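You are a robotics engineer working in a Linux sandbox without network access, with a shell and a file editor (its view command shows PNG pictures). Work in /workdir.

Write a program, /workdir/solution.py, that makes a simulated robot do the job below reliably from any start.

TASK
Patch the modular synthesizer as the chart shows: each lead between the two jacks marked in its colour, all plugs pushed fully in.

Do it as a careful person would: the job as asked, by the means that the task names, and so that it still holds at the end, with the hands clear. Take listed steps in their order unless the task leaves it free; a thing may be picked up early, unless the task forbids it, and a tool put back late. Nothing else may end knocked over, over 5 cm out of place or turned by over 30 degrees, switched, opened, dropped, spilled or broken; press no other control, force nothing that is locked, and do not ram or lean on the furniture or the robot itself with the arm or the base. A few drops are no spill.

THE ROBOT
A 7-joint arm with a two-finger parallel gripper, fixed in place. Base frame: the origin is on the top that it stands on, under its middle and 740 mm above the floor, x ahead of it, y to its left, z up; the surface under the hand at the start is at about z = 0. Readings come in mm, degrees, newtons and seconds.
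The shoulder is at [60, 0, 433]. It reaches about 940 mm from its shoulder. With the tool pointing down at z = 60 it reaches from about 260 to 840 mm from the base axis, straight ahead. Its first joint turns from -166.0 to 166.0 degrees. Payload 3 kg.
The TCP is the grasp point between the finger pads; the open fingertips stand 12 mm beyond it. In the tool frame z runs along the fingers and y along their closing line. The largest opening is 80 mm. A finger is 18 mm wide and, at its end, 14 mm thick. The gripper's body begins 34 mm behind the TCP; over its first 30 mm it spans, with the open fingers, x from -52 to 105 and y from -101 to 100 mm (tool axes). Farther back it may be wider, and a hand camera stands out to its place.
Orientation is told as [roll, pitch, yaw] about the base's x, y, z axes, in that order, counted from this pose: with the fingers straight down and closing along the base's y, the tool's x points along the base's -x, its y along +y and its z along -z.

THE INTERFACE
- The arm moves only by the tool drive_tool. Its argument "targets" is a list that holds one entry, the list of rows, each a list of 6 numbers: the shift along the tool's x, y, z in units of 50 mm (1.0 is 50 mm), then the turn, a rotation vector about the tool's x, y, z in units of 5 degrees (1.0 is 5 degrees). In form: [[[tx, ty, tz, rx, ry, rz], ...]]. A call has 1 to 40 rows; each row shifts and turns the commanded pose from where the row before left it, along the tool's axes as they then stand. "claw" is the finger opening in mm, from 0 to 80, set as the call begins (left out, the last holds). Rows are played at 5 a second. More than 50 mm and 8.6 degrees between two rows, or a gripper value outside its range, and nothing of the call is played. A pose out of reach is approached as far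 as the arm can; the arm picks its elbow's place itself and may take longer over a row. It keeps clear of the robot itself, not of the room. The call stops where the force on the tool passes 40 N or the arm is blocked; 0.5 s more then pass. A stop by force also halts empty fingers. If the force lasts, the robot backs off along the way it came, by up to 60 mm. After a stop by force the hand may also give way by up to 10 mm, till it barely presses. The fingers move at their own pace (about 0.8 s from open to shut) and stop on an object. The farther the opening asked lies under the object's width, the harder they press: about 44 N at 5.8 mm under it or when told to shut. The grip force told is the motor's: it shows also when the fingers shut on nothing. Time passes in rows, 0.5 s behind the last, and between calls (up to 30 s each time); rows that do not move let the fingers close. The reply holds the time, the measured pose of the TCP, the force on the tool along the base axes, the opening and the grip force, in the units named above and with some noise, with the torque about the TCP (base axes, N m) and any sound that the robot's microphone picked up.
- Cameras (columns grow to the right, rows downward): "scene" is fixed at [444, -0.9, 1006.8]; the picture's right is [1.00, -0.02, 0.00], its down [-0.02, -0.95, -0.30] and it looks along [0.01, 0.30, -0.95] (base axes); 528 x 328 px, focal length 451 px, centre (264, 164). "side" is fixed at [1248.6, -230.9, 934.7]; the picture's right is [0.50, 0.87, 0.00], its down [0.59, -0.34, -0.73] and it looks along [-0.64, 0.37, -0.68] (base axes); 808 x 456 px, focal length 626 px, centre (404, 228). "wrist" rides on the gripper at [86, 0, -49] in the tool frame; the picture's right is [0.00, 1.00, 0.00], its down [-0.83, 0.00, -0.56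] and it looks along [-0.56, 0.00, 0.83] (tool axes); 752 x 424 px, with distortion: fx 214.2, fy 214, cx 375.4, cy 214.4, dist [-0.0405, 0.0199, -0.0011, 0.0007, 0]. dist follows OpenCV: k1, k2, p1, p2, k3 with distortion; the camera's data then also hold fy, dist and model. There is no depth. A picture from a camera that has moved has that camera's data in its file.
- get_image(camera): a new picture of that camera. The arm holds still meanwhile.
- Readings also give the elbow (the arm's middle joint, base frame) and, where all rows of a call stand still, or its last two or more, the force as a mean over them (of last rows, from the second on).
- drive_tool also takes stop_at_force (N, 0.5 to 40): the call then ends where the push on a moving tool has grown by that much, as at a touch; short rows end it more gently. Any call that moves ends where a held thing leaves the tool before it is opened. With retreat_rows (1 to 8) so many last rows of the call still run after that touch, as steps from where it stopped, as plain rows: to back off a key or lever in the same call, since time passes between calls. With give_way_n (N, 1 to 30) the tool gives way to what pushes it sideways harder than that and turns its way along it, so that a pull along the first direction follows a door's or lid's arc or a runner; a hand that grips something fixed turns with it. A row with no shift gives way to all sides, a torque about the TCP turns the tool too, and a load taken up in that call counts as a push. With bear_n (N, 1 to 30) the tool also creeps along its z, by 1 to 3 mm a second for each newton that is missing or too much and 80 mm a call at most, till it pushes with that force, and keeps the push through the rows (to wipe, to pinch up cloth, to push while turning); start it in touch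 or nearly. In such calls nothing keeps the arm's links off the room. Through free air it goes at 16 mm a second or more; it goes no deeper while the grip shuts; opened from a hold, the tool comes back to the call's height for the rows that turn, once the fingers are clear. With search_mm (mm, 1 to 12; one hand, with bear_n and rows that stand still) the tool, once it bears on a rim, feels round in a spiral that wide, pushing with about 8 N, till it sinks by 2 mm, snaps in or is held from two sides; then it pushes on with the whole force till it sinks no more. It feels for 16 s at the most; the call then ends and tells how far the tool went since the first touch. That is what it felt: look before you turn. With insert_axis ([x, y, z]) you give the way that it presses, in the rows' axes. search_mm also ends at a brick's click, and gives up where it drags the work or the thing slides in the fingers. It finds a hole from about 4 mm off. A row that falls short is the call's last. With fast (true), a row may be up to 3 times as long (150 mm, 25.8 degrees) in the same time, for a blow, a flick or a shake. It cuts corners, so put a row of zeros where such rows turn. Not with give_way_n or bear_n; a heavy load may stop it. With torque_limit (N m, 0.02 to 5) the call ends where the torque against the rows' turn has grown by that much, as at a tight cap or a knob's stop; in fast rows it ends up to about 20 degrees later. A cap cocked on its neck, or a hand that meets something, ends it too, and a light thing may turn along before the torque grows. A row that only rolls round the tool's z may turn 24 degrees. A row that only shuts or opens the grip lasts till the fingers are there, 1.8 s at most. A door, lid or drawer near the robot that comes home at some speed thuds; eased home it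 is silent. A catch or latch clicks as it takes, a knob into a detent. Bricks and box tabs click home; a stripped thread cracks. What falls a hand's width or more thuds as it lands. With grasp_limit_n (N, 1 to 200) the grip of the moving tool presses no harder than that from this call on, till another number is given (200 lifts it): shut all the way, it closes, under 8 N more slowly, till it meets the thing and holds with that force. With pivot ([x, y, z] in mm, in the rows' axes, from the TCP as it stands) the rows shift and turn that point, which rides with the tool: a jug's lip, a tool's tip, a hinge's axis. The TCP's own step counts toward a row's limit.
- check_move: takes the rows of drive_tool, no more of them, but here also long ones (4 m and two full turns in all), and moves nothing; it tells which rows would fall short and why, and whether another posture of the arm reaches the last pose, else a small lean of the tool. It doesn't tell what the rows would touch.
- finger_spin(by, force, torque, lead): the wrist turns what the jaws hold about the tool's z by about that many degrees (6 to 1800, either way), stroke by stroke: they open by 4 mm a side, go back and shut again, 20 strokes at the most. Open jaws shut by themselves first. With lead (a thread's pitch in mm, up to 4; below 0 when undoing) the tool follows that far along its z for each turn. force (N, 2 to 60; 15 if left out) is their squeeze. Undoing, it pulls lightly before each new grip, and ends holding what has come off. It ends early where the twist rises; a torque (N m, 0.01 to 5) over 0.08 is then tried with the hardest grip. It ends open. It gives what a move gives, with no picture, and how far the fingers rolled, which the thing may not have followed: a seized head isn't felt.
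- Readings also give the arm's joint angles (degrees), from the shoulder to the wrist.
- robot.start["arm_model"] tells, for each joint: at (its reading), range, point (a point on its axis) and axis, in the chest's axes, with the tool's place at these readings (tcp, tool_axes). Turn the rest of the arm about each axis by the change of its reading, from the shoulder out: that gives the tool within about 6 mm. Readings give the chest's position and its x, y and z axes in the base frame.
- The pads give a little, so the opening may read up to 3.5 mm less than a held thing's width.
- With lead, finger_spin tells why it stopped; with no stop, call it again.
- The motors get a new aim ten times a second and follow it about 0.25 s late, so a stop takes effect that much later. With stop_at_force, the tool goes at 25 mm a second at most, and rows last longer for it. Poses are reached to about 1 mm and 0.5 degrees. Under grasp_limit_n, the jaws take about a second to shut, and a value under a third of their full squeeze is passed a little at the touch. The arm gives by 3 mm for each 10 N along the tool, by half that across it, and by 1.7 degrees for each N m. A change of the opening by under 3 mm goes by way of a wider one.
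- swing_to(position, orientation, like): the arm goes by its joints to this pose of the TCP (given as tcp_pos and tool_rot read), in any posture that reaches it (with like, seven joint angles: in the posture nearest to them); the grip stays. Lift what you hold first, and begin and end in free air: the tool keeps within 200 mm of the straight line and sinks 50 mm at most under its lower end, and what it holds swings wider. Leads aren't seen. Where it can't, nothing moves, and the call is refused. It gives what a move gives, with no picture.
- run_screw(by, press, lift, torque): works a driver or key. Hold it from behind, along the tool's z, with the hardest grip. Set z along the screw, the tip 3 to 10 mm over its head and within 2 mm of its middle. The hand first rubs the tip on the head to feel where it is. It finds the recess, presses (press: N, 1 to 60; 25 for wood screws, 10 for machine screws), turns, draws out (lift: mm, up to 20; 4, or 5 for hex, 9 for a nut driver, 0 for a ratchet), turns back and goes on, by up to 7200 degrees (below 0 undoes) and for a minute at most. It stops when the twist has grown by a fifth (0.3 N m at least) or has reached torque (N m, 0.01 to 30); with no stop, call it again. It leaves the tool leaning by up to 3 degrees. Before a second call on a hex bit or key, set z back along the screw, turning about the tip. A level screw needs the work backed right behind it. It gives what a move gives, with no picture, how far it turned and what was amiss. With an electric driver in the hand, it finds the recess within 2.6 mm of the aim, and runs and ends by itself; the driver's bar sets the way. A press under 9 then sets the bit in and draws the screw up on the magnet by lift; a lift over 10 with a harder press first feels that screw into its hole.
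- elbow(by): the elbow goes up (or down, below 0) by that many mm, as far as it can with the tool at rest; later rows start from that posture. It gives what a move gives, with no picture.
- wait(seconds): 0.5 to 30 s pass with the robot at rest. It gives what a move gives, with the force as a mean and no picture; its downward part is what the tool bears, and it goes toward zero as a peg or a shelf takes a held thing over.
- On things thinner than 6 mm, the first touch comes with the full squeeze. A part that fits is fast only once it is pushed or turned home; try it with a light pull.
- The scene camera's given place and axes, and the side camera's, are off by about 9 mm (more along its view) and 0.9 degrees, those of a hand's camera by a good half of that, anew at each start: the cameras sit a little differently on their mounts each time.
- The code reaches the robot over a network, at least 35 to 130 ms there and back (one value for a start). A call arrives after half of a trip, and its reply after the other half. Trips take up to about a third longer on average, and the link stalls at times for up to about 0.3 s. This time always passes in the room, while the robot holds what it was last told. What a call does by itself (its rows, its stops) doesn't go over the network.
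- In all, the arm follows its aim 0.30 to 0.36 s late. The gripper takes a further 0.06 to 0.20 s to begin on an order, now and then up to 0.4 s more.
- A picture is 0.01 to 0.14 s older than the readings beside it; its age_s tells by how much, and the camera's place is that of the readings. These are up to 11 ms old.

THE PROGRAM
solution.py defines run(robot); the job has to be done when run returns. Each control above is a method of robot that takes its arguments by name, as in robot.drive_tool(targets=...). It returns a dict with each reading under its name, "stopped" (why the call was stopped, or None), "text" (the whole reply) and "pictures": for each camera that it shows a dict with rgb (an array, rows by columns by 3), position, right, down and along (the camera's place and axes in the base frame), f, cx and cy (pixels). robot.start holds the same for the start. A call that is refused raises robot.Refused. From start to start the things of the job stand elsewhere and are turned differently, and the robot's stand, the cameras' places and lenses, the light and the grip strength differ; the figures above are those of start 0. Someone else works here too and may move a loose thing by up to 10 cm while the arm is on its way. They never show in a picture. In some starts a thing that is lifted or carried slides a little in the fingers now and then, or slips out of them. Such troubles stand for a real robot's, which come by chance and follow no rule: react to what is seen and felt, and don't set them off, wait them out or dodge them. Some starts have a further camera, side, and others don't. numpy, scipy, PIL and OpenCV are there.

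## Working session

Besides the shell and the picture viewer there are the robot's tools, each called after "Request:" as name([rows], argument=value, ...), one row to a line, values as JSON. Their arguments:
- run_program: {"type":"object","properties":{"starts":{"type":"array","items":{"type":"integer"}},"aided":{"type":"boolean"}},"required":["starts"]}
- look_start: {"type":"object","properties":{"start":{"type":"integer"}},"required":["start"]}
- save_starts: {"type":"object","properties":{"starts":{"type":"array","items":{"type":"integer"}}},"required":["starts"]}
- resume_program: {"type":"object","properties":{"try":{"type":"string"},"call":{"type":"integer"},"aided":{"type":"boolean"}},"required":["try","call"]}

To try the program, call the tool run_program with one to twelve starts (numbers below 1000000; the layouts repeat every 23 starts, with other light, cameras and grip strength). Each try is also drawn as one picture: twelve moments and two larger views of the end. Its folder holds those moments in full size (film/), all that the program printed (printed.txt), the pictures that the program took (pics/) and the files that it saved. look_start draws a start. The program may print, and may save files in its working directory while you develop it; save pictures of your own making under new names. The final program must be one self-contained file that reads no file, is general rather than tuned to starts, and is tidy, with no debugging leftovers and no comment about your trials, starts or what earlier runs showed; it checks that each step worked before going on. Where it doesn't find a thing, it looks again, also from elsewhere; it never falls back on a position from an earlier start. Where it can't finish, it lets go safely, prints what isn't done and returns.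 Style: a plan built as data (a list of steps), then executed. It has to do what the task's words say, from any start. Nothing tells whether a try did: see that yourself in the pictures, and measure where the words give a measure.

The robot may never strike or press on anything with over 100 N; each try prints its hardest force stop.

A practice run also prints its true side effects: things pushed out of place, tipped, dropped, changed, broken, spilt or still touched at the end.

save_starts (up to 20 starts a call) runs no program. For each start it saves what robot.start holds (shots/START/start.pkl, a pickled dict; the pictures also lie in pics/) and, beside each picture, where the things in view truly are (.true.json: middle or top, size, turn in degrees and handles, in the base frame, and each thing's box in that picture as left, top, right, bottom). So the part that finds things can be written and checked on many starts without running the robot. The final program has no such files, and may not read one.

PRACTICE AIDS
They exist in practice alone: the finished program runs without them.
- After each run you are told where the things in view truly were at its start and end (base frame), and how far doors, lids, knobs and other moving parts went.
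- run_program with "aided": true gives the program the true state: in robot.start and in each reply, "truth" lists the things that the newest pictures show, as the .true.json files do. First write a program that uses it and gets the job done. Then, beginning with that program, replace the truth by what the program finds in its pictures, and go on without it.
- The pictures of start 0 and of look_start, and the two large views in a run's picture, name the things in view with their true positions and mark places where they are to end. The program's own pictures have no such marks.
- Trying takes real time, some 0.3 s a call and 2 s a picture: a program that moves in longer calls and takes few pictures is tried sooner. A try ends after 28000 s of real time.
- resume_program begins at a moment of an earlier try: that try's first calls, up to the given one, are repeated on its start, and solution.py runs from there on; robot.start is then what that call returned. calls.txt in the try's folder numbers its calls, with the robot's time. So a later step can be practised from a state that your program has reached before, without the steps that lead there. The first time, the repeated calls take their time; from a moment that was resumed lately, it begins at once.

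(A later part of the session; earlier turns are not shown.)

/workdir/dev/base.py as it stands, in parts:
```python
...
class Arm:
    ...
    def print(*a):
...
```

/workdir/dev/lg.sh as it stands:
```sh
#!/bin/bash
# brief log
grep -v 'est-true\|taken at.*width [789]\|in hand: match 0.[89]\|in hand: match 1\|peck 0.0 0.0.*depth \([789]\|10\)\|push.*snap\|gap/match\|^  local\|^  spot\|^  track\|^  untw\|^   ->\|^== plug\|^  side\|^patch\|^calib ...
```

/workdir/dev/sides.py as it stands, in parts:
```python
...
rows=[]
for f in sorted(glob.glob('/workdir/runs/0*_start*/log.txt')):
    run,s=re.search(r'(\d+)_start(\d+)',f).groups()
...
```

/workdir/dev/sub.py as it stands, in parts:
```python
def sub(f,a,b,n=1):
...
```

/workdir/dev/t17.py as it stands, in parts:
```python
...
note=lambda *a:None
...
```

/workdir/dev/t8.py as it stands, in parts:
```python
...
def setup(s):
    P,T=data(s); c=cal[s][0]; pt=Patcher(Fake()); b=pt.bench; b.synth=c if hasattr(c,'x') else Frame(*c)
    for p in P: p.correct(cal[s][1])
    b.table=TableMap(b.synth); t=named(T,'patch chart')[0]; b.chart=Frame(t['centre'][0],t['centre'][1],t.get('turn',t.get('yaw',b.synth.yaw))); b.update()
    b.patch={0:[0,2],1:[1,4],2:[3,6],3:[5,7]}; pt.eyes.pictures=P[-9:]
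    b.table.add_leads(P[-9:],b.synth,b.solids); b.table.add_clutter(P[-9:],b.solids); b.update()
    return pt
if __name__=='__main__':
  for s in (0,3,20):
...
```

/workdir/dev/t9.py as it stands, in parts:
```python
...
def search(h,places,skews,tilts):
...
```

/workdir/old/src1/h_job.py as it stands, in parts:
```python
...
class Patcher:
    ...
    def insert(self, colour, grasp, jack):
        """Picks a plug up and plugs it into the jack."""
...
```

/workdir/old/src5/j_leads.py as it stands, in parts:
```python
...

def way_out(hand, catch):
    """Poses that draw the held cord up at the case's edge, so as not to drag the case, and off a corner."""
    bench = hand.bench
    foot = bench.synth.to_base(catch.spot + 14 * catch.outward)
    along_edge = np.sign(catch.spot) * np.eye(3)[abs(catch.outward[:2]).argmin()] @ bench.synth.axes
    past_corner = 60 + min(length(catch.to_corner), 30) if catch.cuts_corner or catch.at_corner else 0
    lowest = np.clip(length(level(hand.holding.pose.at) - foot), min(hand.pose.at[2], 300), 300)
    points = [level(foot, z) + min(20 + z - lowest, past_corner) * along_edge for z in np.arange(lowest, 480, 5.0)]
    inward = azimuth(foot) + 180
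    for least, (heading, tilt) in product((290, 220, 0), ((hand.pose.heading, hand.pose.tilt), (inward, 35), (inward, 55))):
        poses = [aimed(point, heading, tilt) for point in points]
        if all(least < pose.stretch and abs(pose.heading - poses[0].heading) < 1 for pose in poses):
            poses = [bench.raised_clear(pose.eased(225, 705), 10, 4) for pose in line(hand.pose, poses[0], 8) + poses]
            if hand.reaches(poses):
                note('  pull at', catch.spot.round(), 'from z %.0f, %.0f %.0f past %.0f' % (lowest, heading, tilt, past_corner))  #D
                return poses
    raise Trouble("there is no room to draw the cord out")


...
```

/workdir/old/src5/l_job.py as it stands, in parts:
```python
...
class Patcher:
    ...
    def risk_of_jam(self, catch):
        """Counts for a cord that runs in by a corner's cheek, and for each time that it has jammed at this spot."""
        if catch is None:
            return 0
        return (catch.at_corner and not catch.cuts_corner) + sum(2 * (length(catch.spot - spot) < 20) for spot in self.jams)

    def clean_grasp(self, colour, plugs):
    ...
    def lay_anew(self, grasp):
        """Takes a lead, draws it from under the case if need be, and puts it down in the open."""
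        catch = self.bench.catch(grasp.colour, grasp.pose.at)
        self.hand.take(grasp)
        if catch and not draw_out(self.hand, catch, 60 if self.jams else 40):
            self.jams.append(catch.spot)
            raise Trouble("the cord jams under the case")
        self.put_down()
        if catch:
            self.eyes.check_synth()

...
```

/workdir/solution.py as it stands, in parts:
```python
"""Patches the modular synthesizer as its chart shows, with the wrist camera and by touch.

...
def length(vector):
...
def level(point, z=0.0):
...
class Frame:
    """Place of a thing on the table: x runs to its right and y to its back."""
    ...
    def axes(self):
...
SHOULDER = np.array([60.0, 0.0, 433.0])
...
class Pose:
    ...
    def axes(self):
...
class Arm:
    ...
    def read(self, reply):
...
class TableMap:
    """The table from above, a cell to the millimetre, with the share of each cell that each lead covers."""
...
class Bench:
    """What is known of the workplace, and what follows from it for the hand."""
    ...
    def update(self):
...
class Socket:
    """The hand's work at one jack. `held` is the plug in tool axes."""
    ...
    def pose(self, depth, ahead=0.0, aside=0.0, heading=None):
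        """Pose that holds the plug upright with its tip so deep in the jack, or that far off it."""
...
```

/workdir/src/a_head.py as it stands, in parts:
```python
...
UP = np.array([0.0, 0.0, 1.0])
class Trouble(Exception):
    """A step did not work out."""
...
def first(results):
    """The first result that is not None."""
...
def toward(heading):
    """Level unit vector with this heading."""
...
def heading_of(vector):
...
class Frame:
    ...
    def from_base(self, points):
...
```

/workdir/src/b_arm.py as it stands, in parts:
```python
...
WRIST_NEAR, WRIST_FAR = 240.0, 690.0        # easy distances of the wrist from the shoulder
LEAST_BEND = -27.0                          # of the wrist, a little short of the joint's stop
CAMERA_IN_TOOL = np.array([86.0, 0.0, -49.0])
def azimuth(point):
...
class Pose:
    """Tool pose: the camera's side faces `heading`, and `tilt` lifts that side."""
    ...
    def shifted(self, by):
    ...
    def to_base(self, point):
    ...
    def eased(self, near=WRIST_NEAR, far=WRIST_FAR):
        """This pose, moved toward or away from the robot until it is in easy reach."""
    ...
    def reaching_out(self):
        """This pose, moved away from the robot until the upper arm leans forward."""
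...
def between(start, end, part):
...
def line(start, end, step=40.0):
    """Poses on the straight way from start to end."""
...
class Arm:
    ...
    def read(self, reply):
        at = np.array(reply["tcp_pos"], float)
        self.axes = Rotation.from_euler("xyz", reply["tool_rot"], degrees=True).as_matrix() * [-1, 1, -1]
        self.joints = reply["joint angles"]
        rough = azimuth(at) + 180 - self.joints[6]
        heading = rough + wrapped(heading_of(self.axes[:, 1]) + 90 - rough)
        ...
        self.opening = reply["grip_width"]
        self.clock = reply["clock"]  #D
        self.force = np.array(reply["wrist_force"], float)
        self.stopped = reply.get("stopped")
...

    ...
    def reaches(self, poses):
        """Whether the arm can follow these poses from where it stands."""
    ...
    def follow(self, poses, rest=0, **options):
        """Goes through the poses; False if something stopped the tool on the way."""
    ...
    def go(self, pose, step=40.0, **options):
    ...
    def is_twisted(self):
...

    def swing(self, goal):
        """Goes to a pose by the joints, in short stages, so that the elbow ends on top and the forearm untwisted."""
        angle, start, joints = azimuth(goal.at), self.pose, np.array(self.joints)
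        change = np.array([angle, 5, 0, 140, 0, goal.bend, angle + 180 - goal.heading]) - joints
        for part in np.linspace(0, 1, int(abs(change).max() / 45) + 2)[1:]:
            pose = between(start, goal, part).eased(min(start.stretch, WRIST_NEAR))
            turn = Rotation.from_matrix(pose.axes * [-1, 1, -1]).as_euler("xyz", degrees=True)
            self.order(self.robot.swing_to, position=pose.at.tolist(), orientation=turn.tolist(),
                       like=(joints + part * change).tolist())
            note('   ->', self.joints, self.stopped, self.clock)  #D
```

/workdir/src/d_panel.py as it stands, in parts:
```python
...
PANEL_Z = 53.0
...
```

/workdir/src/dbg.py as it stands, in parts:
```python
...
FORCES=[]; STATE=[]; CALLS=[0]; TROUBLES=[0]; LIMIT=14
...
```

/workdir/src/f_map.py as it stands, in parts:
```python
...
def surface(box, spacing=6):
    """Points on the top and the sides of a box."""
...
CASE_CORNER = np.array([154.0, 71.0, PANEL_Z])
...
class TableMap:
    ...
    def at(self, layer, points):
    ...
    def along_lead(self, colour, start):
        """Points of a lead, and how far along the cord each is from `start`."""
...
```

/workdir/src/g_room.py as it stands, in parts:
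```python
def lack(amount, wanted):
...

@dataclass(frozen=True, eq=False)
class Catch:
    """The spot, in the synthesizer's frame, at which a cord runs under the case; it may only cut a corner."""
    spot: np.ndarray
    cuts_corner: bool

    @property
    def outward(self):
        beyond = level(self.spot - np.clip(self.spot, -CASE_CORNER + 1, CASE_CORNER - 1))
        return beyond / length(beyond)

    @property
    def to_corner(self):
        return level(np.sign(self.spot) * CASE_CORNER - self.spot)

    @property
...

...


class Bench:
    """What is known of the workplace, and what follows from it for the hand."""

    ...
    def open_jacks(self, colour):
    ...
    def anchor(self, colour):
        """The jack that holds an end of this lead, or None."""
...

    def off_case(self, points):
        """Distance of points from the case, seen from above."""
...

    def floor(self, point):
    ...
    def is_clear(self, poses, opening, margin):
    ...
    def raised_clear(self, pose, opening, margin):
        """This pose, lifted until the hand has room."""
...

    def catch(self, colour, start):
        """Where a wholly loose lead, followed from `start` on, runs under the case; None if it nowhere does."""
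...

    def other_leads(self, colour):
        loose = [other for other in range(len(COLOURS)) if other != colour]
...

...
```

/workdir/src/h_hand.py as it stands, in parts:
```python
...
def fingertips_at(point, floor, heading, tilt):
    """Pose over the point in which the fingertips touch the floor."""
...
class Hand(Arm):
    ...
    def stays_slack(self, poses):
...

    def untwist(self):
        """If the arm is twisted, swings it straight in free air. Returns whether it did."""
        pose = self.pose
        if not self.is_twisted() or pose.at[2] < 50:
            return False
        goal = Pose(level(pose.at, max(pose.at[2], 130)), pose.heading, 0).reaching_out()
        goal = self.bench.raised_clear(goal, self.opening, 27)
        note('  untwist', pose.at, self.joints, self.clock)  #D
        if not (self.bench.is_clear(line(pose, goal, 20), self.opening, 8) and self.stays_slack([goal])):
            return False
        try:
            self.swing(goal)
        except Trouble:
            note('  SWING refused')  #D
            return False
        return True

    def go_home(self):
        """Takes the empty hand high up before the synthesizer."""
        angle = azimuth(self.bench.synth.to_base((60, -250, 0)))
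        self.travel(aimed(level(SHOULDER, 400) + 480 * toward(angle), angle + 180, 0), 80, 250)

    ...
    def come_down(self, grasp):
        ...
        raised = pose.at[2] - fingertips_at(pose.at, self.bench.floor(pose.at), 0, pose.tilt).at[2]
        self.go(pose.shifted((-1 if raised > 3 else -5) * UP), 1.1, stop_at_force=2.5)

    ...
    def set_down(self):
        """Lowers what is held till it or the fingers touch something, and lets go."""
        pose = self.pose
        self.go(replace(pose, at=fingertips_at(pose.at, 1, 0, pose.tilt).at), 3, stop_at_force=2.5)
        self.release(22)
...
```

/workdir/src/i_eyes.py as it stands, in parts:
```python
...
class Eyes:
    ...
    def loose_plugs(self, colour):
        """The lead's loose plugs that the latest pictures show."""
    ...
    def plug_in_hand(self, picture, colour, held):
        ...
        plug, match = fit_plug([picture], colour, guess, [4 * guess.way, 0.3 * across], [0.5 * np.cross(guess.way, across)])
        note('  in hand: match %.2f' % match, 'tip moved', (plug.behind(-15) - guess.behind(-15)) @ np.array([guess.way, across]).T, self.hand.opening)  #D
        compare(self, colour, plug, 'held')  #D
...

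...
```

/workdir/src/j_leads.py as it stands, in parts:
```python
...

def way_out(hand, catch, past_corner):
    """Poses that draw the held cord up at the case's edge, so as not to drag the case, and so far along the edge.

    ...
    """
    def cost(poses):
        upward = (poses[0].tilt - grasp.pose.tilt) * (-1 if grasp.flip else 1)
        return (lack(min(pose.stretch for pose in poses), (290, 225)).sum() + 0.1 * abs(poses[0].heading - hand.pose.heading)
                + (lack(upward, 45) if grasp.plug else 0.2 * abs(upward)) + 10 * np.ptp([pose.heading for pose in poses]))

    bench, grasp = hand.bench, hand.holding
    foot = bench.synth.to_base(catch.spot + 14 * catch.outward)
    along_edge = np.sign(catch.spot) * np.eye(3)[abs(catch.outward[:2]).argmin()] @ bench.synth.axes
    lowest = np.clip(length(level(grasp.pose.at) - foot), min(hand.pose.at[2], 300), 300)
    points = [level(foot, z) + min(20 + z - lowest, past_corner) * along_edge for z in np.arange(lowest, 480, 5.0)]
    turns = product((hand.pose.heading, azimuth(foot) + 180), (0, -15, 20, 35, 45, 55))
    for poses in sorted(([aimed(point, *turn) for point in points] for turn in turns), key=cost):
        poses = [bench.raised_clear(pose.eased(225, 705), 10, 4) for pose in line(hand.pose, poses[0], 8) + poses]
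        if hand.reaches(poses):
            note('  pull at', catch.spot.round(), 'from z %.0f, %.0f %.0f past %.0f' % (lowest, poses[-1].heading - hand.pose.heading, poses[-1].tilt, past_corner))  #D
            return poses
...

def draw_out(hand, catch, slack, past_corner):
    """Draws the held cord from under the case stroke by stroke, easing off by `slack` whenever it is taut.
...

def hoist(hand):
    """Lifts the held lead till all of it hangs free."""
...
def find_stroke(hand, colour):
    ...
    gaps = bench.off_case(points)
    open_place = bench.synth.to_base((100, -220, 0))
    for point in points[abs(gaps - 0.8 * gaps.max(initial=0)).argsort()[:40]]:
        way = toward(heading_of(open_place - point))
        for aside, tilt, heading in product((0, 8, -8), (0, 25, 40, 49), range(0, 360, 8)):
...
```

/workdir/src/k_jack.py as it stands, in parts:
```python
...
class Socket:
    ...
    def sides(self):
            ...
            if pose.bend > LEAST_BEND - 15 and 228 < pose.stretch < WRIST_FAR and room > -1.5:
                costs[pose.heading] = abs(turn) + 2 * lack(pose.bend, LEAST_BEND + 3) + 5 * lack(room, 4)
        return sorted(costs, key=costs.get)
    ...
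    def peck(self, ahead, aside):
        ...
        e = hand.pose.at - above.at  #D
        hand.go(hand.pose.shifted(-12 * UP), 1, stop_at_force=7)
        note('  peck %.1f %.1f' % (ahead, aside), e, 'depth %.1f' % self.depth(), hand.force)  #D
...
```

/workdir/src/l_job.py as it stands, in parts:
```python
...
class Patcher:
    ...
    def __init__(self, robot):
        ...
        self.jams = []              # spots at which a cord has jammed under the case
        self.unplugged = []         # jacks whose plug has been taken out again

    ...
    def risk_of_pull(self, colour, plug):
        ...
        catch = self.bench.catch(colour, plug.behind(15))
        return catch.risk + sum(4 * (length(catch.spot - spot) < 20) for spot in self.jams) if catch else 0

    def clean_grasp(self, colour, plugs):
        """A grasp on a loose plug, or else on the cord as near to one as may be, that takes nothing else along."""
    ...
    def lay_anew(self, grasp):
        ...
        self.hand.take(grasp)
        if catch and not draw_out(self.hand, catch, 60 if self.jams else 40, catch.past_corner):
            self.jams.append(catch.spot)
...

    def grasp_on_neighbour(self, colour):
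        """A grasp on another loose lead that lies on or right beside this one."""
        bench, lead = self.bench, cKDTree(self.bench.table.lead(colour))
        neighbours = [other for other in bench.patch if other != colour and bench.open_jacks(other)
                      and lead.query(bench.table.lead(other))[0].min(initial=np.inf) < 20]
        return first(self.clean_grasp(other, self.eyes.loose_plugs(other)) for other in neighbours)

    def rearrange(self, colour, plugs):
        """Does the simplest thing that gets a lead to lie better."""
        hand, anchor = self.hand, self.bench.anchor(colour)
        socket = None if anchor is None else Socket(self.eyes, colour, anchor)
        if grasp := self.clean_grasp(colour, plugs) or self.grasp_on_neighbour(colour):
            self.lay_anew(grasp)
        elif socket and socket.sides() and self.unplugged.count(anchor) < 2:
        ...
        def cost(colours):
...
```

```bash
cd /workdir && cat > dev/t18.py <<'EOF'
import sys; sys.path.insert(0,'/workdir')
import glob,json,builtins,types
exec(open('/workdir/solution.py').read()); note=lambda *a:None
L={}
for f in glob.glob('/workdir/shots/*/pics/*.true.json'):
    s=int(f.split('/')[3].replace('start',''))%23
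    T=json.load(open(f)); T=T if isinstance(T,list) else T.get('things',T)
    for t in T:
        if t['name'] in('modular synthesizer','patch chart'): L.setdefault(s,{})[t['name'][0]]=t
if __name__=='__main__': print(list(L[0]['m'].keys()))
def bench_of(s):
    b=Bench(); t=L[s]['m']; yaw=[t[k] for k in t if 'turn' in k or 'yaw' in k][0]
    b.synth=Frame(*t['centre'][:2],yaw); b.table=TableMap(b.synth); b.update(); return b
if __name__=='__main__':
  for s in (7,20,22,10,2):
    b=bench_of(s); e=types.SimpleNamespace(hand=None,bench=b)
    for j in (0,1):
        k=Socket(e,0,j); out=[]
        for turn in (-20,0,12,24,36,48,60):
            p=k.pose(15,heading=b.front+turn); w=p.at-207*p.axes[:,2]
            out.append('%d:b%.0f s%.0f r%.0f'%(turn,p.bend,p.stretch,length(level(w-SHOULDER))))
        print(s,j,' | '.join(out))
EOF
python3 dev/t18.py
```

```text
Traceback (most recent call last):
  File "/workdir/dev/t18.py", line 10, in <module>
    if __name__=='__main__': print(list(L[0]['m'].keys()))
                                        ~^^^
KeyError: 0
```

```bash
cd /workdir && ls shots | tr '\n' ' '; f=$(ls shots/*/pics/*.true.json | head -1); head -c 400 $f; ls runs/026_start53 | grep -v map; sed -n 1,25p dev/t17.py | cut -c1-200
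```

```text
0 1 10 11 12 13 14 15 16 17 18 19 2 20 21 22 3 4 5 6 7 8 9 {"time_s": 0.0, "things": [{"name": "yellow patch lead", "centre": [326.0, 193.0, 2.0], "corners": [[300.0, 103.0, 5.0], [340.0, 100.0, 5.0], [349.0, 265.0, 2.0], [307.0, 262.0, 2.0]], "top_z": 5.0, "box": [193, 183, 220, 259]}, {"name": "yellow plug", "centre": [298.0, 80.0, 5.0], "size": [10.0, 10.0, 50.0], "yaw": 176.0, "tilt": 90, "foot_top_z": [0.0, 10.0], "box": [189, 258, 194, 282]}, {"namecalls.txt
film
film.png
log.txt
pics
printed.txt
solution.py
state.pkl
exec(open('/workdir/dev/t8.py').read().split("if __name__")[0])
note=lambda *a:None
for s in range(23):
    pt=setup(s); b=pt.bench; print(s,end=' ')
    for c in range(4):
        if pt.is_caught(c):
            g=pt.clean_grasp(c,pt.eyes.loose_plugs(c))
            if not g: print(COLOURS[c][0],'no grasp',end=' | '); continue
            k=b.catch(c,g.pose.at); print(COLOURS[c][0],'back %.0f'%(length(level(g.pose.at-g.plug.shoulder)) if g.plug else -1),'tilt',g.pose.tilt,k.spot[:2].round(),'cut'*bool(k.cuts_corner),'at'*bo
    print()
```

```bash
cd /workdir && cat > dev/t18.py <<'EOF'
import types
exec(open('/workdir/solution.py').read()); note=lambda *a:None
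import glob,re
L={}
for f in sorted(glob.glob('/workdir/runs/0*_start*/log.txt')):
    l=open(f).readline()
    if l.startswith('calibrate ['): L[int(re.search(r'start(\d+)',f)[1])%23]=[float(x) for x in l.split('[')[1].split(']')[0].split()]
def bench_of(s):
    b=Bench(); b.synth=Frame(*L[s]); b.table=TableMap(b.synth); b.update(); return b
if __name__=='__main__':
  for s in (7,20,22,10,2):
    b=bench_of(s); e=types.SimpleNamespace(hand=None,bench=b)
    for j in (0,1):
        k=Socket(e,0,j); out=[]
        for turn in (-20,0,12,24,36,48,60):
            p=k.pose(15,heading=b.front+turn); w=p.at-207*p.axes[:,2]
            out.append('%d:b%.0f s%.0f r%.0f'%(turn,p.bend,p.stretch,length(level(w-SHOULDER))))
        print(s,j,' | '.join(out))
EOF
python3 dev/t18.py
```

```text
Traceback (most recent call last):
  File "/workdir/dev/t18.py", line 12, in <module>
    b=bench_of(s); e=types.SimpleNamespace(hand=None,bench=b)
  File "/workdir/dev/t18.py", line 9, in bench_of
    b=Bench(); b.synth=Frame(*L[s]); b.table=TableMap(b.synth); b.update(); return b
                              ~^^^
KeyError: 7
```

```bash
cd /workdir && sed -i "s/    l=open(f).readline()/    l=next((x for x in open(f) if x.startswith('calibrate')),'')/" dev/t18.py && python3 dev/t18.py
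```

```text
7 0 -20:b-56 s229 r147 | 0:b-32 s231 r196 | 12:b-18 s242 r229 | 24:b-5 s259 r262 | 36:b7 s279 r294 | 48:b17 s302 r324 | 60:b26 s325 r352
7 1 -20:b-51 s243 r180 | 0:b-26 s250 r230 | 12:b-12 s264 r263 | 24:b1 s283 r296 | 36:b12 s306 r328 | 48:b22 s330 r358 | 60:b31 s353 r385
20 0 -20:b-61 s231 r141 | 0:b-73 s240 r125 | 12:b-65 s234 r135 | 24:b-51 s228 r158 | 36:b-37 s229 r187 | 48:b-22 s238 r219 | 60:b-9 s254 r253
20 1 -20:b-68 s238 r134 | 0:b-69 s239 r133 | 12:b-58 s232 r150 | 24:b-43 s230 r177 | 36:b-28 s236 r209 | 48:b-14 s249 r242 | 60:b-1 s267 r275
22 0 -20:b-51 s232 r166 | 0:b-26 s240 r217 | 12:b-12 s254 r250 | 24:b0 s273 r283 | 36:b12 s295 r314 | 48:b21 s318 r344 | 60:b30 s341 r371
22 1 -20:b-46 s249 r200 | 0:b-21 s261 r251 | 12:b-7 s278 r284 | 24:b5 s299 r317 | 36:b17 s323 r349 | 48:b26 s347 r378 | 60:b35 s370 r404
10 0 -20:b-69 s279 r194 | 0:b-44 s268 r228 | 12:b-29 s274 r257 | 24:b-14 s287 r290 | 36:b-1 s307 r323 | 48:b11 s330 r356 | 60:b22 s355 r387
10 1 -20:b-63 s288 r219 | 0:b-37 s283 r257 | 12:b-22 s292 r287 | 24:b-8 s309 r320 | 36:b5 s330 r353 | 48:b17 s355 r386 | 60:b27 s381 r416
2 0 -20:b-58 s283 r221 | 0:b-33 s283 r263 | 12:b-18 s294 r294 | 24:b-4 s312 r328 | 36:b9 s335 r361 | 48:b20 s360 r393 | 60:b30 s386 r422
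2 1 -20:b-52 s297 r250 | 0:b-27 s303 r295 | 12:b-12 s317 r327 | 24:b2 s338 r360 | 36:b14 s362 r393 | 48:b25 s388 r424 | 60:b35 s414 r453
```

```bash
cd /workdir && dev/lg.sh 026_start57 140 | grep -v 'heard snap\|forces\|INSPECT' | awk '/t=[5-9][0-9][0-9] /{p=1} p' | head -70
```

```text
yellow open [0,2] [([-223,-49,5],43,0),([-197,-19,5],50,0)] t=518 c303 map10
blue open [1,4] [([263,-80,3],11,-3),([303,-74,4],10,0)] t=589 c348 map11
 leaning skew -18 44.0
 leaning skew -9 44.0
blue open [4] [([-269,19,7],-84,-7)] t=658 c392 map12
 peck 0.0 0.0 [ 0.1 -0.2 -0.1] depth 3.0 [0.3 0 1 ]
 peck -1.8 0.0 [-0.2 -0.4 0.2] depth 3.2 [0.5 0.1 2.6]
 peck 1.8 0.0 [0.1 0.1 0.3] depth 4.0 [ 0.3 -0.5 1.1]
 peck 3.6 0.0 [ 0.1 -0 0.4] depth 5.1 [1.2 0.2 1.6]
 peck 5.4 0.0 [ 0.2 0.5 -1.1] depth 6.1 [-0.4 0.3 2.1]
 push depth 16.8 [ 1.6 4.5 10 ] 
 taken at [-0.1 0.4 1.8] z 76.2 width 0.0
 TROUBLE the fingers missed the lead t=727 c435
 full survey
blue open [4] [([17,-57,59],10,0)] t=757 c462 map13
 grasp yellow plug [ 11 -143 9.] turn 180 tilt 35
 full survey
blue open [4] [([17,-57,58],9,0)] t=811 c497 map14
 grasp yellow plug [ 79 -260 7.] turn 0 tilt 0
 full survey
blue open [4] [([17,-56,58],10,0)] t=865 c532 map15
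 grasp yellow plug [ -64 -321 6.] turn 0 tilt 18
 full survey
blue open [4] [([17,-57,58],10,0)] t=924 c570 map16
 grasp yellow plug [ 24 -289 7.] turn 0 tilt 0
 FORCE STOP 576 stopped in row 1: the force on the tool passed its limit at 40 N (the readings are from af {'claw': 0}
 full survey
blue open [4] [([17,-57,59],9,0)] t=978 c606 map17
 grasp yellow plug [ 124 -227 7.] turn 0 tilt 0
 full survey
blue open [4] [([-69,10,58],67,0)] t=1037 c641 map18
 grasp yellow plug [-388 -39 6.] turn 0 tilt 46
 full survey
blue open [4] [([-93,34,59],107,0)] t=1091 c676 map19
 grasp yellow plug [-104 -265 6.] turn 180 tilt 18
 FORCE STOP 681 stopped in row 7: the force on the tool passed its limit at 40 N (the readings are from af {'stop_at_force': 2.5}
 full survey
blue open [4] [([-108,35,58],120,0)] t=1150 c714 map20
 grasp yellow plug [ -43 -250 6.] turn 0 tilt 0
FAILED plug the blue lead into jack 5 the fingers missed the lead
yellow open [2] [([-389,10,4],-131,-2)] t=1203 c737 map21
 grasp yellow plug [-378 1 5.] turn 180 tilt 0
yellow open [2] [([-121,-325,5],23,0)] t=1242 c757 map22
 grasp yellow plug [-125 -319 5.] turn 200 tilt 46
yellow open [2] [([-327,13,5],-126,-7)] t=1282 c777 map23
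 leaning skew 27 44.0
 leaning skew 27 44.0
== press the plug in jack 2 home
 PRESS AGAIN 1 3.4856645057833937
 push depth 11.7 [ 0.5 -0.7 0.2] 
 push depth 11.7 [1 0 1.] 
order [4]
 full survey
blue open [4] [([-106,29,57],117,0)] t=1396 c868 map24
 UNPLUG 1
 heard pop call 882
 SWING refused
 peck 0.0 0.0 [ 0.1 0.5 -0.2] depth 1.4 [0.7 1.3 0.5]
 peck -1.8 0.0 [ 0.1 0.5 -0.5] depth 7.7 [0.7 0.7 5.7]
blue open [4] [([-74,-251,7],5,0)] t=1476 c918 map25
END [0,1,2,3,4,5,6,7] t=1538 c962 cpu 55
```

```bash
cd /workdir && awk '/t=658/{p=1} p' runs/026_start57/log.txt | head -12 | cut -c1-150; awk '$1>=392 && $1<=440 && /get_image/' runs/026_start57/calls.txt | tr '\n' ';'; cat dev/pf.py; echo; for d in runs/02[1-6]_*; do grep -B7 -h 'peck 0.0 0.0.*depth -\?[0-4]\.' $d/log.txt | grep -E 'peck 0.0 0.0.*depth -?[0-4]\.|in hand' | sed -E 's/ +/ /g; s/peck 0.0 0.0 \[[^]]*\]//; s/\[[^]]*\]$//; s/in hand: match//; s/tip moved//' | tr '\n' ' ' | sed "s/^./\n${d#runs/} /"; done | cut -c1-200
```

```text
blue open [4] [([-269, 19, 7], -84, -7)] t=658 call=392 map12
  taken at [-0.6 -0.1 -1.2] z 17.7 width 8.3
  side 0 clear 5.9 bend -21
  local [-1.   0.3 -0.2] 0.81
  in hand: match 0.87 tip moved [1.3 0.1] 8.2
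  peck 0.0 0.0 [ 0.1 -0.2 -0.1] depth 3.0 [0.3 0.  1. ]
  peck -1.8 0.0 [-0.2 -0.4  0.2] depth 3.2 [0.5 0.1 2.6]
  peck 1.8 0.0 [0.1 0.1 0.3] depth 4.0 [ 0.3 -0.5  1.1]
  peck 3.6 0.0 [ 0.1 -0.   0.4] depth 5.1 [1.2 0.2 1.6]
  peck 5.4 0.0 [ 0.2  0.5 -1.1] depth 6.1 [-0.4  0.3  2.1]
  push depth 16.8  [ 1.6  4.5 10. ] [-42.4, 60.9, 41.6, 150.5, -13.7, -23.5, -79.2]
  taken at [-0.1  0.4  1.8] z 76.2 width 0.0
395 663.5 s get_image;398 665.6 s get_image;411 685.3 s get_image;435 727.3 s get_image;440 736.0 s get_image;import sys,glob
def pf(run,call,before=1,after=0):
    g=[int(l.split()[0]) for l in open(f'/workdir/runs/{run}/calls.txt') if 'get_image' in l]
    f=sorted([x for x in glob.glob(f'/workdir/runs/{run}/pics/*.png') if '/000_' not in x],key=lambda x:int(x.split('/')[-1].split('_')[0]))
    k=sum(c<=call for c in g); return f[k-before:k+after]
if __name__=='__main__':
    a=sys.argv; print(' '.join(x+(':'+a[5] if len(a)>5 and 'wrist' in x else '') for x in pf(a[1],int(a[2]),int(a[3]),int(a[4]))))


021_start10  0.90  [ 1.3 -1. ] 8.7   depth 1.0    0.93  [-0.4 -0.7] 8.7   depth 0.7    0.87  [ 0.7 -0.8] 8.7   depth 1.3    0.87  [ 0.2 -1.2] 8.2   depth -0.4  
021_start16  0.94  [-0.9 0.4] 8.5   depth 0.2  
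021_start18  0.96  [-0.3 -0.5] 8.5   depth 1.3    0.96  [2.3 0. ] 8.6   depth 1.7    0.94  [ 1. -0.2] 8.4   depth 2.8    0.91  [-0.4 -0.3] 8.8   depth 1.0    0.82  [ 0.6 -0.2] 8.1   depth 0.2    0.93 
021_start20  0.94  [-0.1 -0.1] 8.0   depth 0.6    0.94  [-1.6 -0.8] 8.3   depth 2.3    0.89  [-2.7 0.7] 8.8   depth -0.1  
021_start21  0.91  [ 1.4 -0.3] 8.4   depth 1.3    0.94  [-0.6 -0. ] 8.3   depth 2.0  
021_start8  0.88  [-0. -0.2] 8.4   depth 2.6    0.90  [-1. 0.3] 8.6   depth 0.6    0.92  [-0.7 0.7] 8.6   depth 0.5    0.89  [-1.1 -0.2] 8.2   depth 1.8    0.90  [ 0.6 -0.5] 8.4   depth 1.1  
022_start25  0.84  [-0.6 1.1] 8.2   depth -1.2    0.90  [ 0.4 -0.3] 8.5   depth 1.3    0.89  [0.4 0.1] 8.5   depth 2.5  
022_start27  0.87  [0.8 0.8] 8.5   depth 0.9    0.89  [-0.2 0.2] 8.8   depth 0.8    0.93  [ 1.4 -0.2] 8.7   depth 0.8    0.90  [-0.5 0.2] 8.2   depth 0.4    0.90  [-1.2 -0.4] 8.7   depth 1.3    0.91  
022_start29  0.95  [0.3 0.9] 8.4   depth 1.6    0.89  [0.3 0.1] 8.6   depth 1.3  
022_start31  0.95  [0.6 1.1] 8.6   depth 1.5  
022_start32  0.89  [0.4 1.3] 8.2   depth 2.7    0.95  [-0.3 0.9] 8.1   depth 2.5    0.86  [ 1.2 -0.7] 8.7   depth 0.4    0.84  [0.2 2.1] 8.2   depth 1.6    0.91  [-0.3 1.6] 8.5   depth 2.0  
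022_start34  0.90  [-0.1 1.2] 8.5   depth 1.3    0.77  [-0.6 2.2] 8.6   depth 0.5  
022_start35  0.83  [-0.1 0.6] 8.7   depth 2.2  
022_start38  0.93  [0.2 1. ] 8.3   depth 1.2    0.92  [-0.4 0.5] 8.5   depth 1.4  
022_start41  0.95  [ 0.5 -0.7] 8.3   depth 2.0    0.95  [-1.3 -0.2] 8.1   depth 1.8  
022_start45  0.89  [ 4. -0.1] 8.2   depth 1.1    0.86  [1.4 1.4] 8.6   depth 0.6    0.94  [0. 0.7] 8.4   depth 0.4    0.92  [0.3 0.4] 8.2   depth 2.9  
026_start46  0.94  [ 0.7 -0.6] 8.3   depth 1.3  
026_start47  0.81  [0.8 0.8] 8.2   depth 1.5    0.96  [-0.9 0.4] 8.4   depth 1.3    0.92  [-0.5 0.8] 8.0   depth 2.1  
026_start49  0.94  [ 4.8 -0.3] 8.0   depth 2.3    0.89  [-3.8 1.8] 8.6   depth 0.2  
026_start50  0.86  [0.4 1.1] 8.3   depth 1.0    0.83  [-1.1 2.1] 8.2   depth 1.9    0.90  [5.6 0.5] 8.1   depth 2.4    0.86  [-0.4 -1.3] 8.3   depth 2.1  
026_start51  0.93  [-1.2 -0.4] 8.7   depth 1.3    0.91  [0.3 0. ] 8.1   depth 1.4    0.85  [0.4 0.1] 8.4   depth 0.7  
026_start52  0.93  [-0.8 -0.1] 8.6   depth 1.0    0.83  [0.3 0.2] 8.4   depth 1.1    0.91  [ 0.4 -0.3] 8.6   depth 2.5  
026_start53  0.91  [-5.1 0.2] 8.4   depth 1.4    0.94  [2.1 0.7] 8.6   depth 2.0  
026_start54  0.93  [5.1 0.6] 7.9   depth 0.3    0.91  [1.1 0.6] 8.3   depth -0.7    0.96  [0.3 0.8] 7.7   depth 2.2  
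026_start55  0.94  [-0.9 0.7] 8.6   depth 2.0  
026_start56  0.92  [0.5 0.8] 7.9   depth 1.1  
026_start57  0.88  [2.3 0.9] 8.6   depth 2.1    0.87  [1.3 0.1] 8.2   depth 3.0    0.87  [-0.3 -0.2] 8.3   depth 1.4  
```

```bash
cd /workdir && cp solution.py /tmp/sol_dbg.py && cat > solution.py <<'EOF'
import numpy as np
from scipy.spatial.transform import Rotation
def show(r): print(r['clock'], r['tcp_pos'], r['tool_rot'], r['wrist_force'], r['grip_width'], r['joint angles'], str(r.get('stopped'))[:70])
def run(robot):
    r=robot.start; show(r)
    A=Rotation.from_euler("xyz", r["tool_rot"], degrees=True).as_matrix() * [-1, 1, -1]
    d=np.array([0,0,-1.0])@A/50
    for i in range(11):
        r=robot.drive_tool(targets=[[list(d)+[0,0,0]]],stop_at_force=2.5); show(r)
        if r['stopped']: break
    r=robot.drive_tool(targets=[[[0]*6]*5],claw=0); show(r)
    print(r['text'][:600])
EOF
```

```text
(no output)
```

Request:
resume_program(try="026_start57", call=680)

```text
start 57: the program ran to its end; ended at 1107 s after 2 calls; force stops 2, the hardest at 40 N; side effects: none; picture: runs/027_start57/film.png
truly, at the start (base frame, mm): yellow patch lead middle [168.0, 379.0, 2.0]; yellow plug middle [215.0, 272.0, 5.0], turned -147.0 degrees; yellow plug middle [249.0, 294.0, 5.0], turned -147.0 degrees; blue patch lead middle [712.0, 212.0, 2.0]; blue plug middle [677.0, 100.0, 5.0], turned 172.0 degrees; blue plug middle [716.0, 95.0, 5.0], turned 172.0 degrees; red patch lead middle [151.0, 208.0, 2.0]; red plug middle [175.0, 93.0, 5.0], turned -158.0 degrees; red plug middle [212.0, 108.0, 5.0], turned -158.0 degrees; green patch lead middle [563.0, 196.0, 2.0]; green plug middle [556.0, 79.0, 5.0], turned -174.0 degrees; green plug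 middle [596.0, 83.0, 5.0], turned -174.0 degrees; patch chart middle [344.0, 589.0, 133.0], turned -4.0 degrees
truly, at the end (base frame, mm): yellow patch lead middle [371.0, 238.0, 69.0]; yellow plug middle [317.0, 237.0, 68.0], turned -177.0 degrees; yellow plug middle [410.0, 101.0, 7.0], turned -156.0 degrees; blue patch lead middle [319.0, 331.0, 48.0]; blue plug middle [351.0, 227.0, 63.0], turned 178.0 degrees; blue plug middle [171.0, 370.0, 5.0], turned -109.0 degrees; red patch lead middle [393.0, 164.0, 39.0]; red plug middle [418.0, 206.0, 67.0], turned 159.0 degrees; red plug middle [498.0, 59.0, 5.0], turned 52.0 degrees; green patch lead middle [498.0, 157.0, 74.0]; green plug middle [484.0, 186.0, 63.0], turned 159.0 degrees; green plug middle [551.0, 165.0, 63.0], turned -136.0 degrees; modular synthesizer middle [448.0, 245.0, 34.0], turned -17.0 degrees
1103.8 [270.3, 22.8, 14.4] [0.0, 18.4, -72.7] [0.8, 0.1, 0.0] 18.4 [30.7, 40.6, -16.2, 155.1, 114.9, 32.1, -27.7] stopped in row 7: the force on the tool changed by as much as was aske
1104.9 [270.3, 22.8, 14.4] [0.0, 18.4, -72.7] [-0.1, 0.2, 0.7] 18.4 [30.7, 40.6, -16.2, 155.1, 114.9, 32.1, -27.7] stopped in row 1: the force on the tool changed by as much as was aske
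1106.8 [270.4, 22.8, 14.4] [0.0, 18.4, -72.7] [-0.2, -0.8, 0.2] 0.0 [30.7, 40.6, -16.2, 155.1, 114.9, 32.1, -27.7] None
clock: 1106.8
tcp_pos: [270.4, 22.8, 14.4]
tool_rot: [0.0, 18.4, -72.7]
wrist_force: [-0.2, -0.8, 0.2]
mean force: [0.0, 0.07, 0.12]
wrist_torque: [0.02, 0.02, -0.01]
grip_width: 0.0
finger_force: 22.6
joint angles: [30.7, 40.6, -16.2, 155.1, 114.9, 32.1, -27.7]
elbow: [302.0, 115.9, 618.4]
joints allow a turn about the tool's z of: [220.0, -230.0]
chest position: [-0.2, -0.1, 433.0]
chest axes: [[1.0, 0.0, 0.0], [0.0, 1.0, 0.0], [0.0, 0.0, 1.0]]
stops so far: 2, the hardest at 40 N
```

```bash
cd /workdir && cp /tmp/sol_dbg.py solution.py; for s in 56 48 47; do echo "-- $s"; dev/lg.sh 026_start$s 140 | grep -v 'heard snap\|INSPECT\|peck' | grep -B3 -A3 'TROUBLE\|thud' | grep -v '^--'; done; grep -B6 'no room to let' runs/026_start47/log.txt | cut -c1-170; grep -h -o 'taken at.*' runs/026_start48/log.txt | sed -n 5,8p
```

```text
-- 56
yellow open [0,2] [([-209,-181,5],16,0),([-170,-171,4],15,0)] t=263 c171 map05
 grasp yellow cord [-243 -78 0.] turn 180 tilt 46
 taken at [-0 -0.7 -0 ] z 15.1 width 0.0
 TROUBLE the fingers missed the lead t=276 c177
yellow open [0,2] [([-208,-181,5],16,0),([-170,-171,5],14,0)] t=289 c189 map06
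 grasp yellow cord [-255 -32 0.] turn 180 tilt 35
 taken at [ 0 -0.5 -0.1] z 15.2 width 0.1
 TROUBLE the fingers missed the lead t=301 c195
yellow open [0,2] [([-208,-180,5],17,0),([-170,-170,5],15,0)] t=314 c207 map07
 grasp yellow cord [-259 -21 0.] turn 180 tilt 35
 taken at [-1 0.3 -0.2] z 15.1 width 1.5
-- 48
blue open [1,4] [([173,-133,6],42,-11),([187,-119,5],57,-8)] t=376 c235 map07
 grasp blue cord [ -7 -98 -0.] turn -35 tilt 46
 taken at [-0.1 0.1 3.1] z 18.2 width 0.0
 TROUBLE the fingers missed the lead t=392 c241
blue open [1,4] [([186,-112,5],74,-5),([185,-114,4],76,-9)] t=406 c253 map08
 grasp blue plug [ 151 -102 8.] turn 145 tilt 35
 taken at [-0 0.5 -0.1] z 15.2 width 4.1
 pull at [ 73 -78 0.] from z 95,0 -15 past 0
 heard thud call 286
 forces 95:1 109:1 145:1 185:0 220:1 255:3 216:0 290:1 330:1 365:1 400:0 436:0 475:1
blue open [1,4] [([-47,-229,6],-87,0),([-17,-281,5],-66,0)] t=499 c293 map09
blue open [4] [([-61,-197,6],17,-4)] t=558 c329 map10
-- 47
 push depth 11.2 [ 0.4 -2.4 -1.2] 
red open [3,6] [([-362,29,5],-25,0),([-348,-2,5],-34,0)] t=612 c364 map11
 SWING refused
 TROUBLE there is no room to let the other plug down t=641 c387
 SWING refused
red open [3,6] [([104,-212,5],127,0),([343,-268,3],115,0)] t=680 c410 map12
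red open [6] [([99,-203,5],97,0)] t=744 c446 map13
red open [3, 6] [([-362, 29, 5], -25, 0), ([-348, -2, 5], -34, 0)] t=612 call=364 map11
  taken at [-0.2  1.2 -0.4] z 15.0 width 8.2
  spot [-112. -336.] -18 0 305 cost 11
  untwist [ 50.1 363.6 578.5] [-39.8, 44.8, 146.9, 129.2, -22.6, 90.5, 45.9] 638.8
   -> [-4.1, 57.8, 128.7, 118.4, -42.6, 102.2, 62.1] None 640.8
  SWING refused
  TROUBLE there is no room to let the other plug down [-4.1, 57.8, 128.7, 118.4, -42.6, 102.2, 62.1] t=641 call=387
taken at [-0.  -0.4 -0.9] z 15.1 width 8.3
taken at [-0.1  0.1  3.1] z 18.2 width 0.0
taken at [-0.   0.5 -0.1] z 15.2 width 4.1
taken at [ 0.2  0.1 -1.2] z 15.2 width 8.8
```

```bash
cd /workdir && dev/lg.sh 026_start49 150 | grep -v 'heard snap\|INSPECT\|peck' | head -14; python3 - <<'EOF'
import cv2,numpy as np
ims=[cv2.imread('/workdir/runs/026_start49/map%02d.png'%i)[60:300,250:500] for i in (1,2,3)]
cv2.imwrite('/workdir/v/a.png',cv2.resize(np.hstack(ims),None,fx=1.6,fy=1.6))
EOF
```

```text
green open [5,7] [([178,-168,6],16,0),([224,-148,6],24,0)] t=48 c39 map01
 grasp blue plug [ 236 -252 6.] turn 0 tilt 0
green open [5,7] [([178,-168,6],15,0),([229,-147,6],25,0)] t=103 c64 map02
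 grasp green plug [ 169 -133 6.] turn 0 tilt 0
 taken at [ 0.5 -0.6 0.3] z 12.6 width 5.4
 pull at [158 26 0.] from z 158,0 45 past 90
 pull at [158 26 0.] from z 158,0 45 past 0
 synth moved [48.4 -5.1 20.4] 1.00
 forces 113:7 90:1 130:6 104:2 154:7 130:0 154:4 130:1 181:5 152:1 216:7 180:1 258:7 220:1 291:1 329:1 368:0 402:1 439:1 477:2
green open [5,7] [([250,-351,6],142,0),([-63,-360,6],-80,0)] t=226 c112 map03
order [1,4,5,7,0,2,3,6]
blue open [1,4] [([-196,-340,6],-82,-3),([213,-375,4],75,0)] t=232 c118 map04
blue open [4] [([-148,-164,11],-25,0)] t=297 c160 map05
 grasp blue plug [-142 -151 11.] turn 0 tilt 18
```

View /workdir/v/a.png

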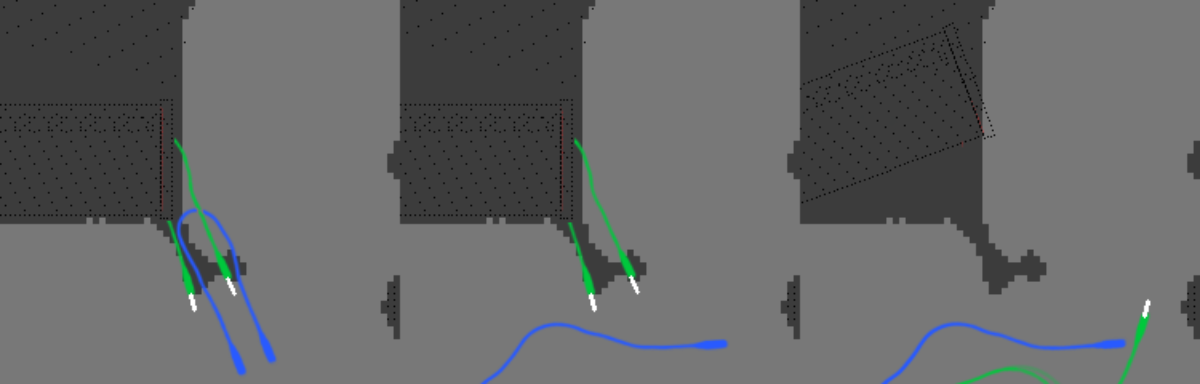

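```bash
cd /workdir && cat > /tmp/e3.py <<'EOF'
exec(open('/workdir/dev/sub.py').read())
between('g_room.py','@dataclass(frozen=True, eq=False)\nclass Catch','class Bench','''@dataclass(frozen=True, eq=False)
class Catch:
    """The spot, in the synthesizer's frame, at which a cord runs under the case."""
    spot: np.ndarray
    past_corner: float = 0.0        # how far along the edge the cord is best drawn, for it to slip off a corner
    may_jam: bool = False           # beside the corner's cheek

    @property
    def outward(self):
        beyond = level(self.spot - np.clip(self.spot, -CASE_CORNER + 1, CASE_CORNER - 1))
        return beyond / length(beyond)


''')
between('g_room.py','    def catch(self','    def other_leads','''    def overreach(self, pose):
        """How far the hand and the wrist get behind the chart, where there may be a wall."""
        balls = np.vstack([pose.wrist, pose.at, pose.to_base(CAMERA_IN_TOOL)])
        return max(self.chart.from_base(balls)[:, 1].max(), 0) if self.chart else 0

    def catch(self, colour, start):
        """Where a wholly loose lead, followed from `start` on, runs under the case; None if it nowhere does."""
        points, distances = self.table.along_lead(colour, start)
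        points = points[np.minimum(distances, 1000 + length(points - start)).argsort()]
        gaps, last_joined = self.off_case(points), np.isfinite(distances).sum() - 1
        touching = 1 + np.flatnonzero(((gaps > 0) & (gaps < 7))[1:])
        if self.anchor(colour) is not None or not len(touching):
            return None
        index = touching[np.cumprod(length(np.diff(points[touching], axis=0)) < 12).sum()]
        if 0 < last_joined < index and 0 < gaps[last_joined] < 30:
            index = last_joined
        before = points[abs(length(points[:index] - points[index]) - 40).argmin()]
        cuts_corner = self.off_case(points[index] + 65 * toward(heading_of(points[index] - before))) > 0
        spot = np.clip(self.synth.from_base(points[index]), -CASE_CORNER - 6, CASE_CORNER + 6)
        to_corner = length((abs(spot) - CASE_CORNER)[:2])
        return Catch(spot, 60 + to_corner, not cuts_corner) if to_corner < (32 if cuts_corner else 18) else Catch(spot)

    def catch_along(self, start, pull):
        """Where on the case's sides a taut cord runs to, from the way it pulls at `start`."""
        sides = surface((-158, 158, -75, 75, 0, PANEL_Z))
        sides = sides[sides[:, 2] < PANEL_Z]
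        ways = self.synth.to_base(sides) - start
        return Catch(level(sides[(ways @ pull / length(ways)).argmax()]))

''')
sub('j_leads.py','def way_out(hand, catch, past_corner):','def way_out(hand, catch):')
sub('j_leads.py',"so as not to drag the case, and so far along the edge.","so as not to drag the case, and off a corner.")
sub('j_leads.py','min(20 + z - lowest, past_corner)','min(20 + z - lowest, catch.past_corner)')
sub('j_leads.py','poses[-1].tilt, past_corner))','poses[-1].tilt, catch.past_corner))')
between('j_leads.py','    def cost(poses):','    bench, grasp = hand.bench, hand.holding\n    foot','''    def cost(poses):
        upward = (poses[0].tilt - grasp.pose.tilt) * (-1 if grasp.flip else 1)
        cramp = lack(min(pose.stretch for pose in poses), (290, 225)).sum() + 2 * bench.overreach(poses[-1])
        turning = 0.1 * abs(poses[0].heading - hand.pose.heading) + np.ptp([pose.heading for pose in poses])
        return cramp + turning + (lack(upward, 45) if grasp.plug else 0.2 * abs(upward))

''')
between('j_leads.py','def draw_out','def hoist','''def draw_out(hand, catch, slack, patience=2.5):
    """Draws the held cord from under the case stroke by stroke, easing off by `slack` whenever it is taut.

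    If it stays taut then, the case hangs on it: it is let down and put back, and False is returned.
    Once the sideways pulls add up to `patience`, it goes on straight up from where they point to.
    """
    def is_taut_at(index):
        nonlocal now
        way = np.sign(index - now)
        if way and not hand.follow([poses[step] for step in range(now + way, index + way, way)], rest=3, stop_at_force=25):
            raise Trouble(f"the cord did not come out from under the case ({hand.stopped})")
        now = index
        FORCES.append('%.0f:%.0f' % (hand.pose.at[2], length(hand.force)) + ('/%.1f' % length(hand.force[:2])) * int(length(hand.force) > 2.5))  #D
        return length(hand.force) > 2.5

    poses, now, sideways = [hand.pose] + way_out(hand, catch), 0, 0.0
    for top in filter(is_taut_at, np.linspace(0, len(poses) - 1, len(poses) // 7 + 1).astype(int)[1:]):
        felt = hand.bench.catch_along(hand.pose.at, hand.force)
        sideways += max(length(hand.force[:2]) - 1.2, 0)
        if is_taut_at(max(top - slack // 5, 0)):
            is_taut_at(0)
            hand.set_down()
            return False
        if sideways > patience:
            return draw_out(hand, felt, slack, 2 * patience)
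    return True


''')
sub('j_leads.py','line(hand.pose, poses[0], 8)','line(hand.pose, poses[0], 5)')
sub('l_job.py','60 if self.jams else 40, catch.past_corner)','60 if self.jams else 40)')
sub('l_job.py','''        return catch.risk + sum(4 * (length(catch.spot - spot) < 20) for spot in self.jams) if catch else 0
''','''        if catch is None:
            return 0
        return (catch.past_corner > 0) + 2 * catch.may_jam + 4 * sum(length(catch.spot - spot) < 20 for spot in self.jams)
''')
sub('b_arm.py','np.array(reply["wrist_force"], float)','np.array(reply.get("mean force", reply["wrist_force"]), float)')

# untwisting away from the wall
between('h_hand.py','    def untwist','    def go_home','''    def untwist(self):
        """If the arm is twisted, swings it straight in free air. Returns whether it has moved."""
        bench, pose, joints = self.bench, self.pose, self.joints
        if not self.is_twisted() or pose.at[2] < 50:
            return False
        goal = Pose(level(pose.at, max(pose.at[2], 130)), pose.heading, 0).reaching_out()
        for _ in range(40):
            if bench.overreach(goal):
                goal = goal.shifted(15 * toward(heading_of(bench.open_place - goal.at))).reaching_out()
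        goal = bench.raised_clear(goal, self.opening, 27)
        note('  untwist', pose.at, self.joints, self.clock)  #D
        if not (bench.is_clear(line(pose, goal, 20), self.opening, 8) and self.stays_slack([goal])):
            return False
        if not self.swing(goal) and self.reaches(line(self.pose, goal)) and self.go(goal, 25):
            self.swing(goal)
        return self.joints != joints

''')
sub('h_hand.py','azimuth(self.bench.synth.to_base((60, -250, 0)))','azimuth(self.bench.open_place)')
sub('j_leads.py','''    open_place = bench.synth.to_base((100, -220, 0))\n''','')
sub('j_leads.py','heading_of(open_place - point)','heading_of(bench.open_place - point)')
sub('g_room.py','''    def off_case(self''','''    @property
    def open_place(self):
        return self.synth.to_base((100, -220, 0))

    def off_case(self''')
between('b_arm.py','    def swing',None,'''    def swing(self, goal):
        """Goes to a pose by the joints, in short stages, so that the elbow ends on top and the forearm untwisted.

        Returns whether it got there.
        """
        angle, start, joints = azimuth(goal.at), self.pose, np.array(self.joints)
        change = np.array([angle, 5, 0, 140, 0, goal.bend, angle + 180 - goal.heading]) - joints
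        for part in np.linspace(0, 1, int(abs(change).max() / 45) + 2)[1:]:
            pose = between(start, goal, part).eased(min(start.stretch, WRIST_NEAR))
            turn = Rotation.from_matrix(pose.axes * [-1, 1, -1]).as_euler("xyz", degrees=True)
            try:
                self.read(self.robot.swing_to(position=pose.at.tolist(), orientation=turn.tolist(),
                                              like=(joints + part * change).tolist()))
            except self.robot.Refused as refusal:  #D
                note('  SWING refused', pose.at, str(refusal)[:100]); return False  #D
            except self.robot.Refused:
                return False
            note('   ->', self.joints, self.stopped, self.clock)  #D
            if self.stopped:
                raise Trouble(f"the hand was stopped on its way ({self.stopped})")
        return True


''')
sub('h_hand.py','(-1 if raised > 3 else -5) * UP), 1.1, stop_at_force=2.5)','(-2.5 if raised > 3 else -5) * UP), 0.7, stop_at_force=2.5)')
sub('h_hand.py','fingertips_at(pose.at, 1, 0, pose.tilt).at), 3,','fingertips_at(pose.at, self.bench.floor(pose.at) + 1, 0, pose.tilt).at), 3,')
sub('k_jack.py','costs[pose.heading] = abs(turn) + 2 * lack(pose.bend, LEAST_BEND + 3) + 5 * lack(room, 4)','''costs[pose.heading] = (abs(turn) + 2 * lack(pose.bend, LEAST_BEND + 3) + 1.5 * lack(pose.stretch, 250)
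                                       + 5 * lack(room, 4))''')
sub('k_jack.py','hand.go(hand.pose.shifted(-12 * UP), 1, stop_at_force=7)','hand.go(hand.pose.shifted(-12 * UP), 0.6, stop_at_force=7)')
between('l_job.py','    def grasp_on_neighbour','    def rearrange','''    def grasp_on_neighbour(self, colour):
        """A grasp on another loose lead that lies on or right beside this one on the table."""
        bench, points = self.bench, self.bench.table.lead(colour)
        lead = cKDTree(points[bench.off_case(points) > 0])
        neighbours = [other for other in bench.patch if other != colour and bench.open_jacks(other)
                      and self.made_way.count((other, colour)) < 2
                      and lead.query(bench.table.lead(other))[0].min(initial=np.inf) < 20]
        grasp = first(self.clean_grasp(other, self.eyes.loose_plugs(other)) for other in neighbours)
        if grasp:
            self.made_way.append((grasp.colour, colour))
        return grasp

''')
sub('l_job.py','''        self.unplugged = [] ''','''        self.made_way = []          # each lead that has been moved for another's sake, and that other
        self.unplugged = [] ''')
EOF
python3 /tmp/e3.py && dev/build.sh && python3 dev/t17.py 2>&1 | sed -E 's/ +/ /g; s/\. / /g; s/\.\]/]/g; s/back /b/g; s/tilt /t/g' | head -30; tail -3 dev/t17.py
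```

```text
1995 solution.py
0 Traceb(most recent call last):
 File "/workdir/dev/t17.py", line 9, in <module>
 k=b.catch(c,g.pose.at); print(COLOURS[c][0],'b%.0f'%(length(level(g.pose.at-g.plug.shoulder)) if g.plug else -1),'tilt',g.pose.tilt,k.spot[:2].round(),'cut'*bool(k.cuts_corner),'at'*bool(k.at_corner),np.sign(k.spot)[:2]*np.eye(2)[abs(k.outward[:2]).argmin()],end=' | ')
 ^^^^^^^^^^^^^
AttributeError: 'Catch' object has no attribute 'cuts_corner' Did you mean: 'past_corner'?
            if not g: print(COLOURS[c][0],'no grasp',end=' | '); continue
            k=b.catch(c,g.pose.at); print(COLOURS[c][0],'back %.0f'%(length(level(g.pose.at-g.plug.shoulder)) if g.plug else -1),'tilt',g.pose.tilt,k.spot[:2].round(),'cut'*bool(k.cuts_corner),'at'*bool(k.at_corner),np.sign(k.spot)[:2]*np.eye(2)[abs(k.outward[:2]).argmin()],end=' | ')
    print()
```

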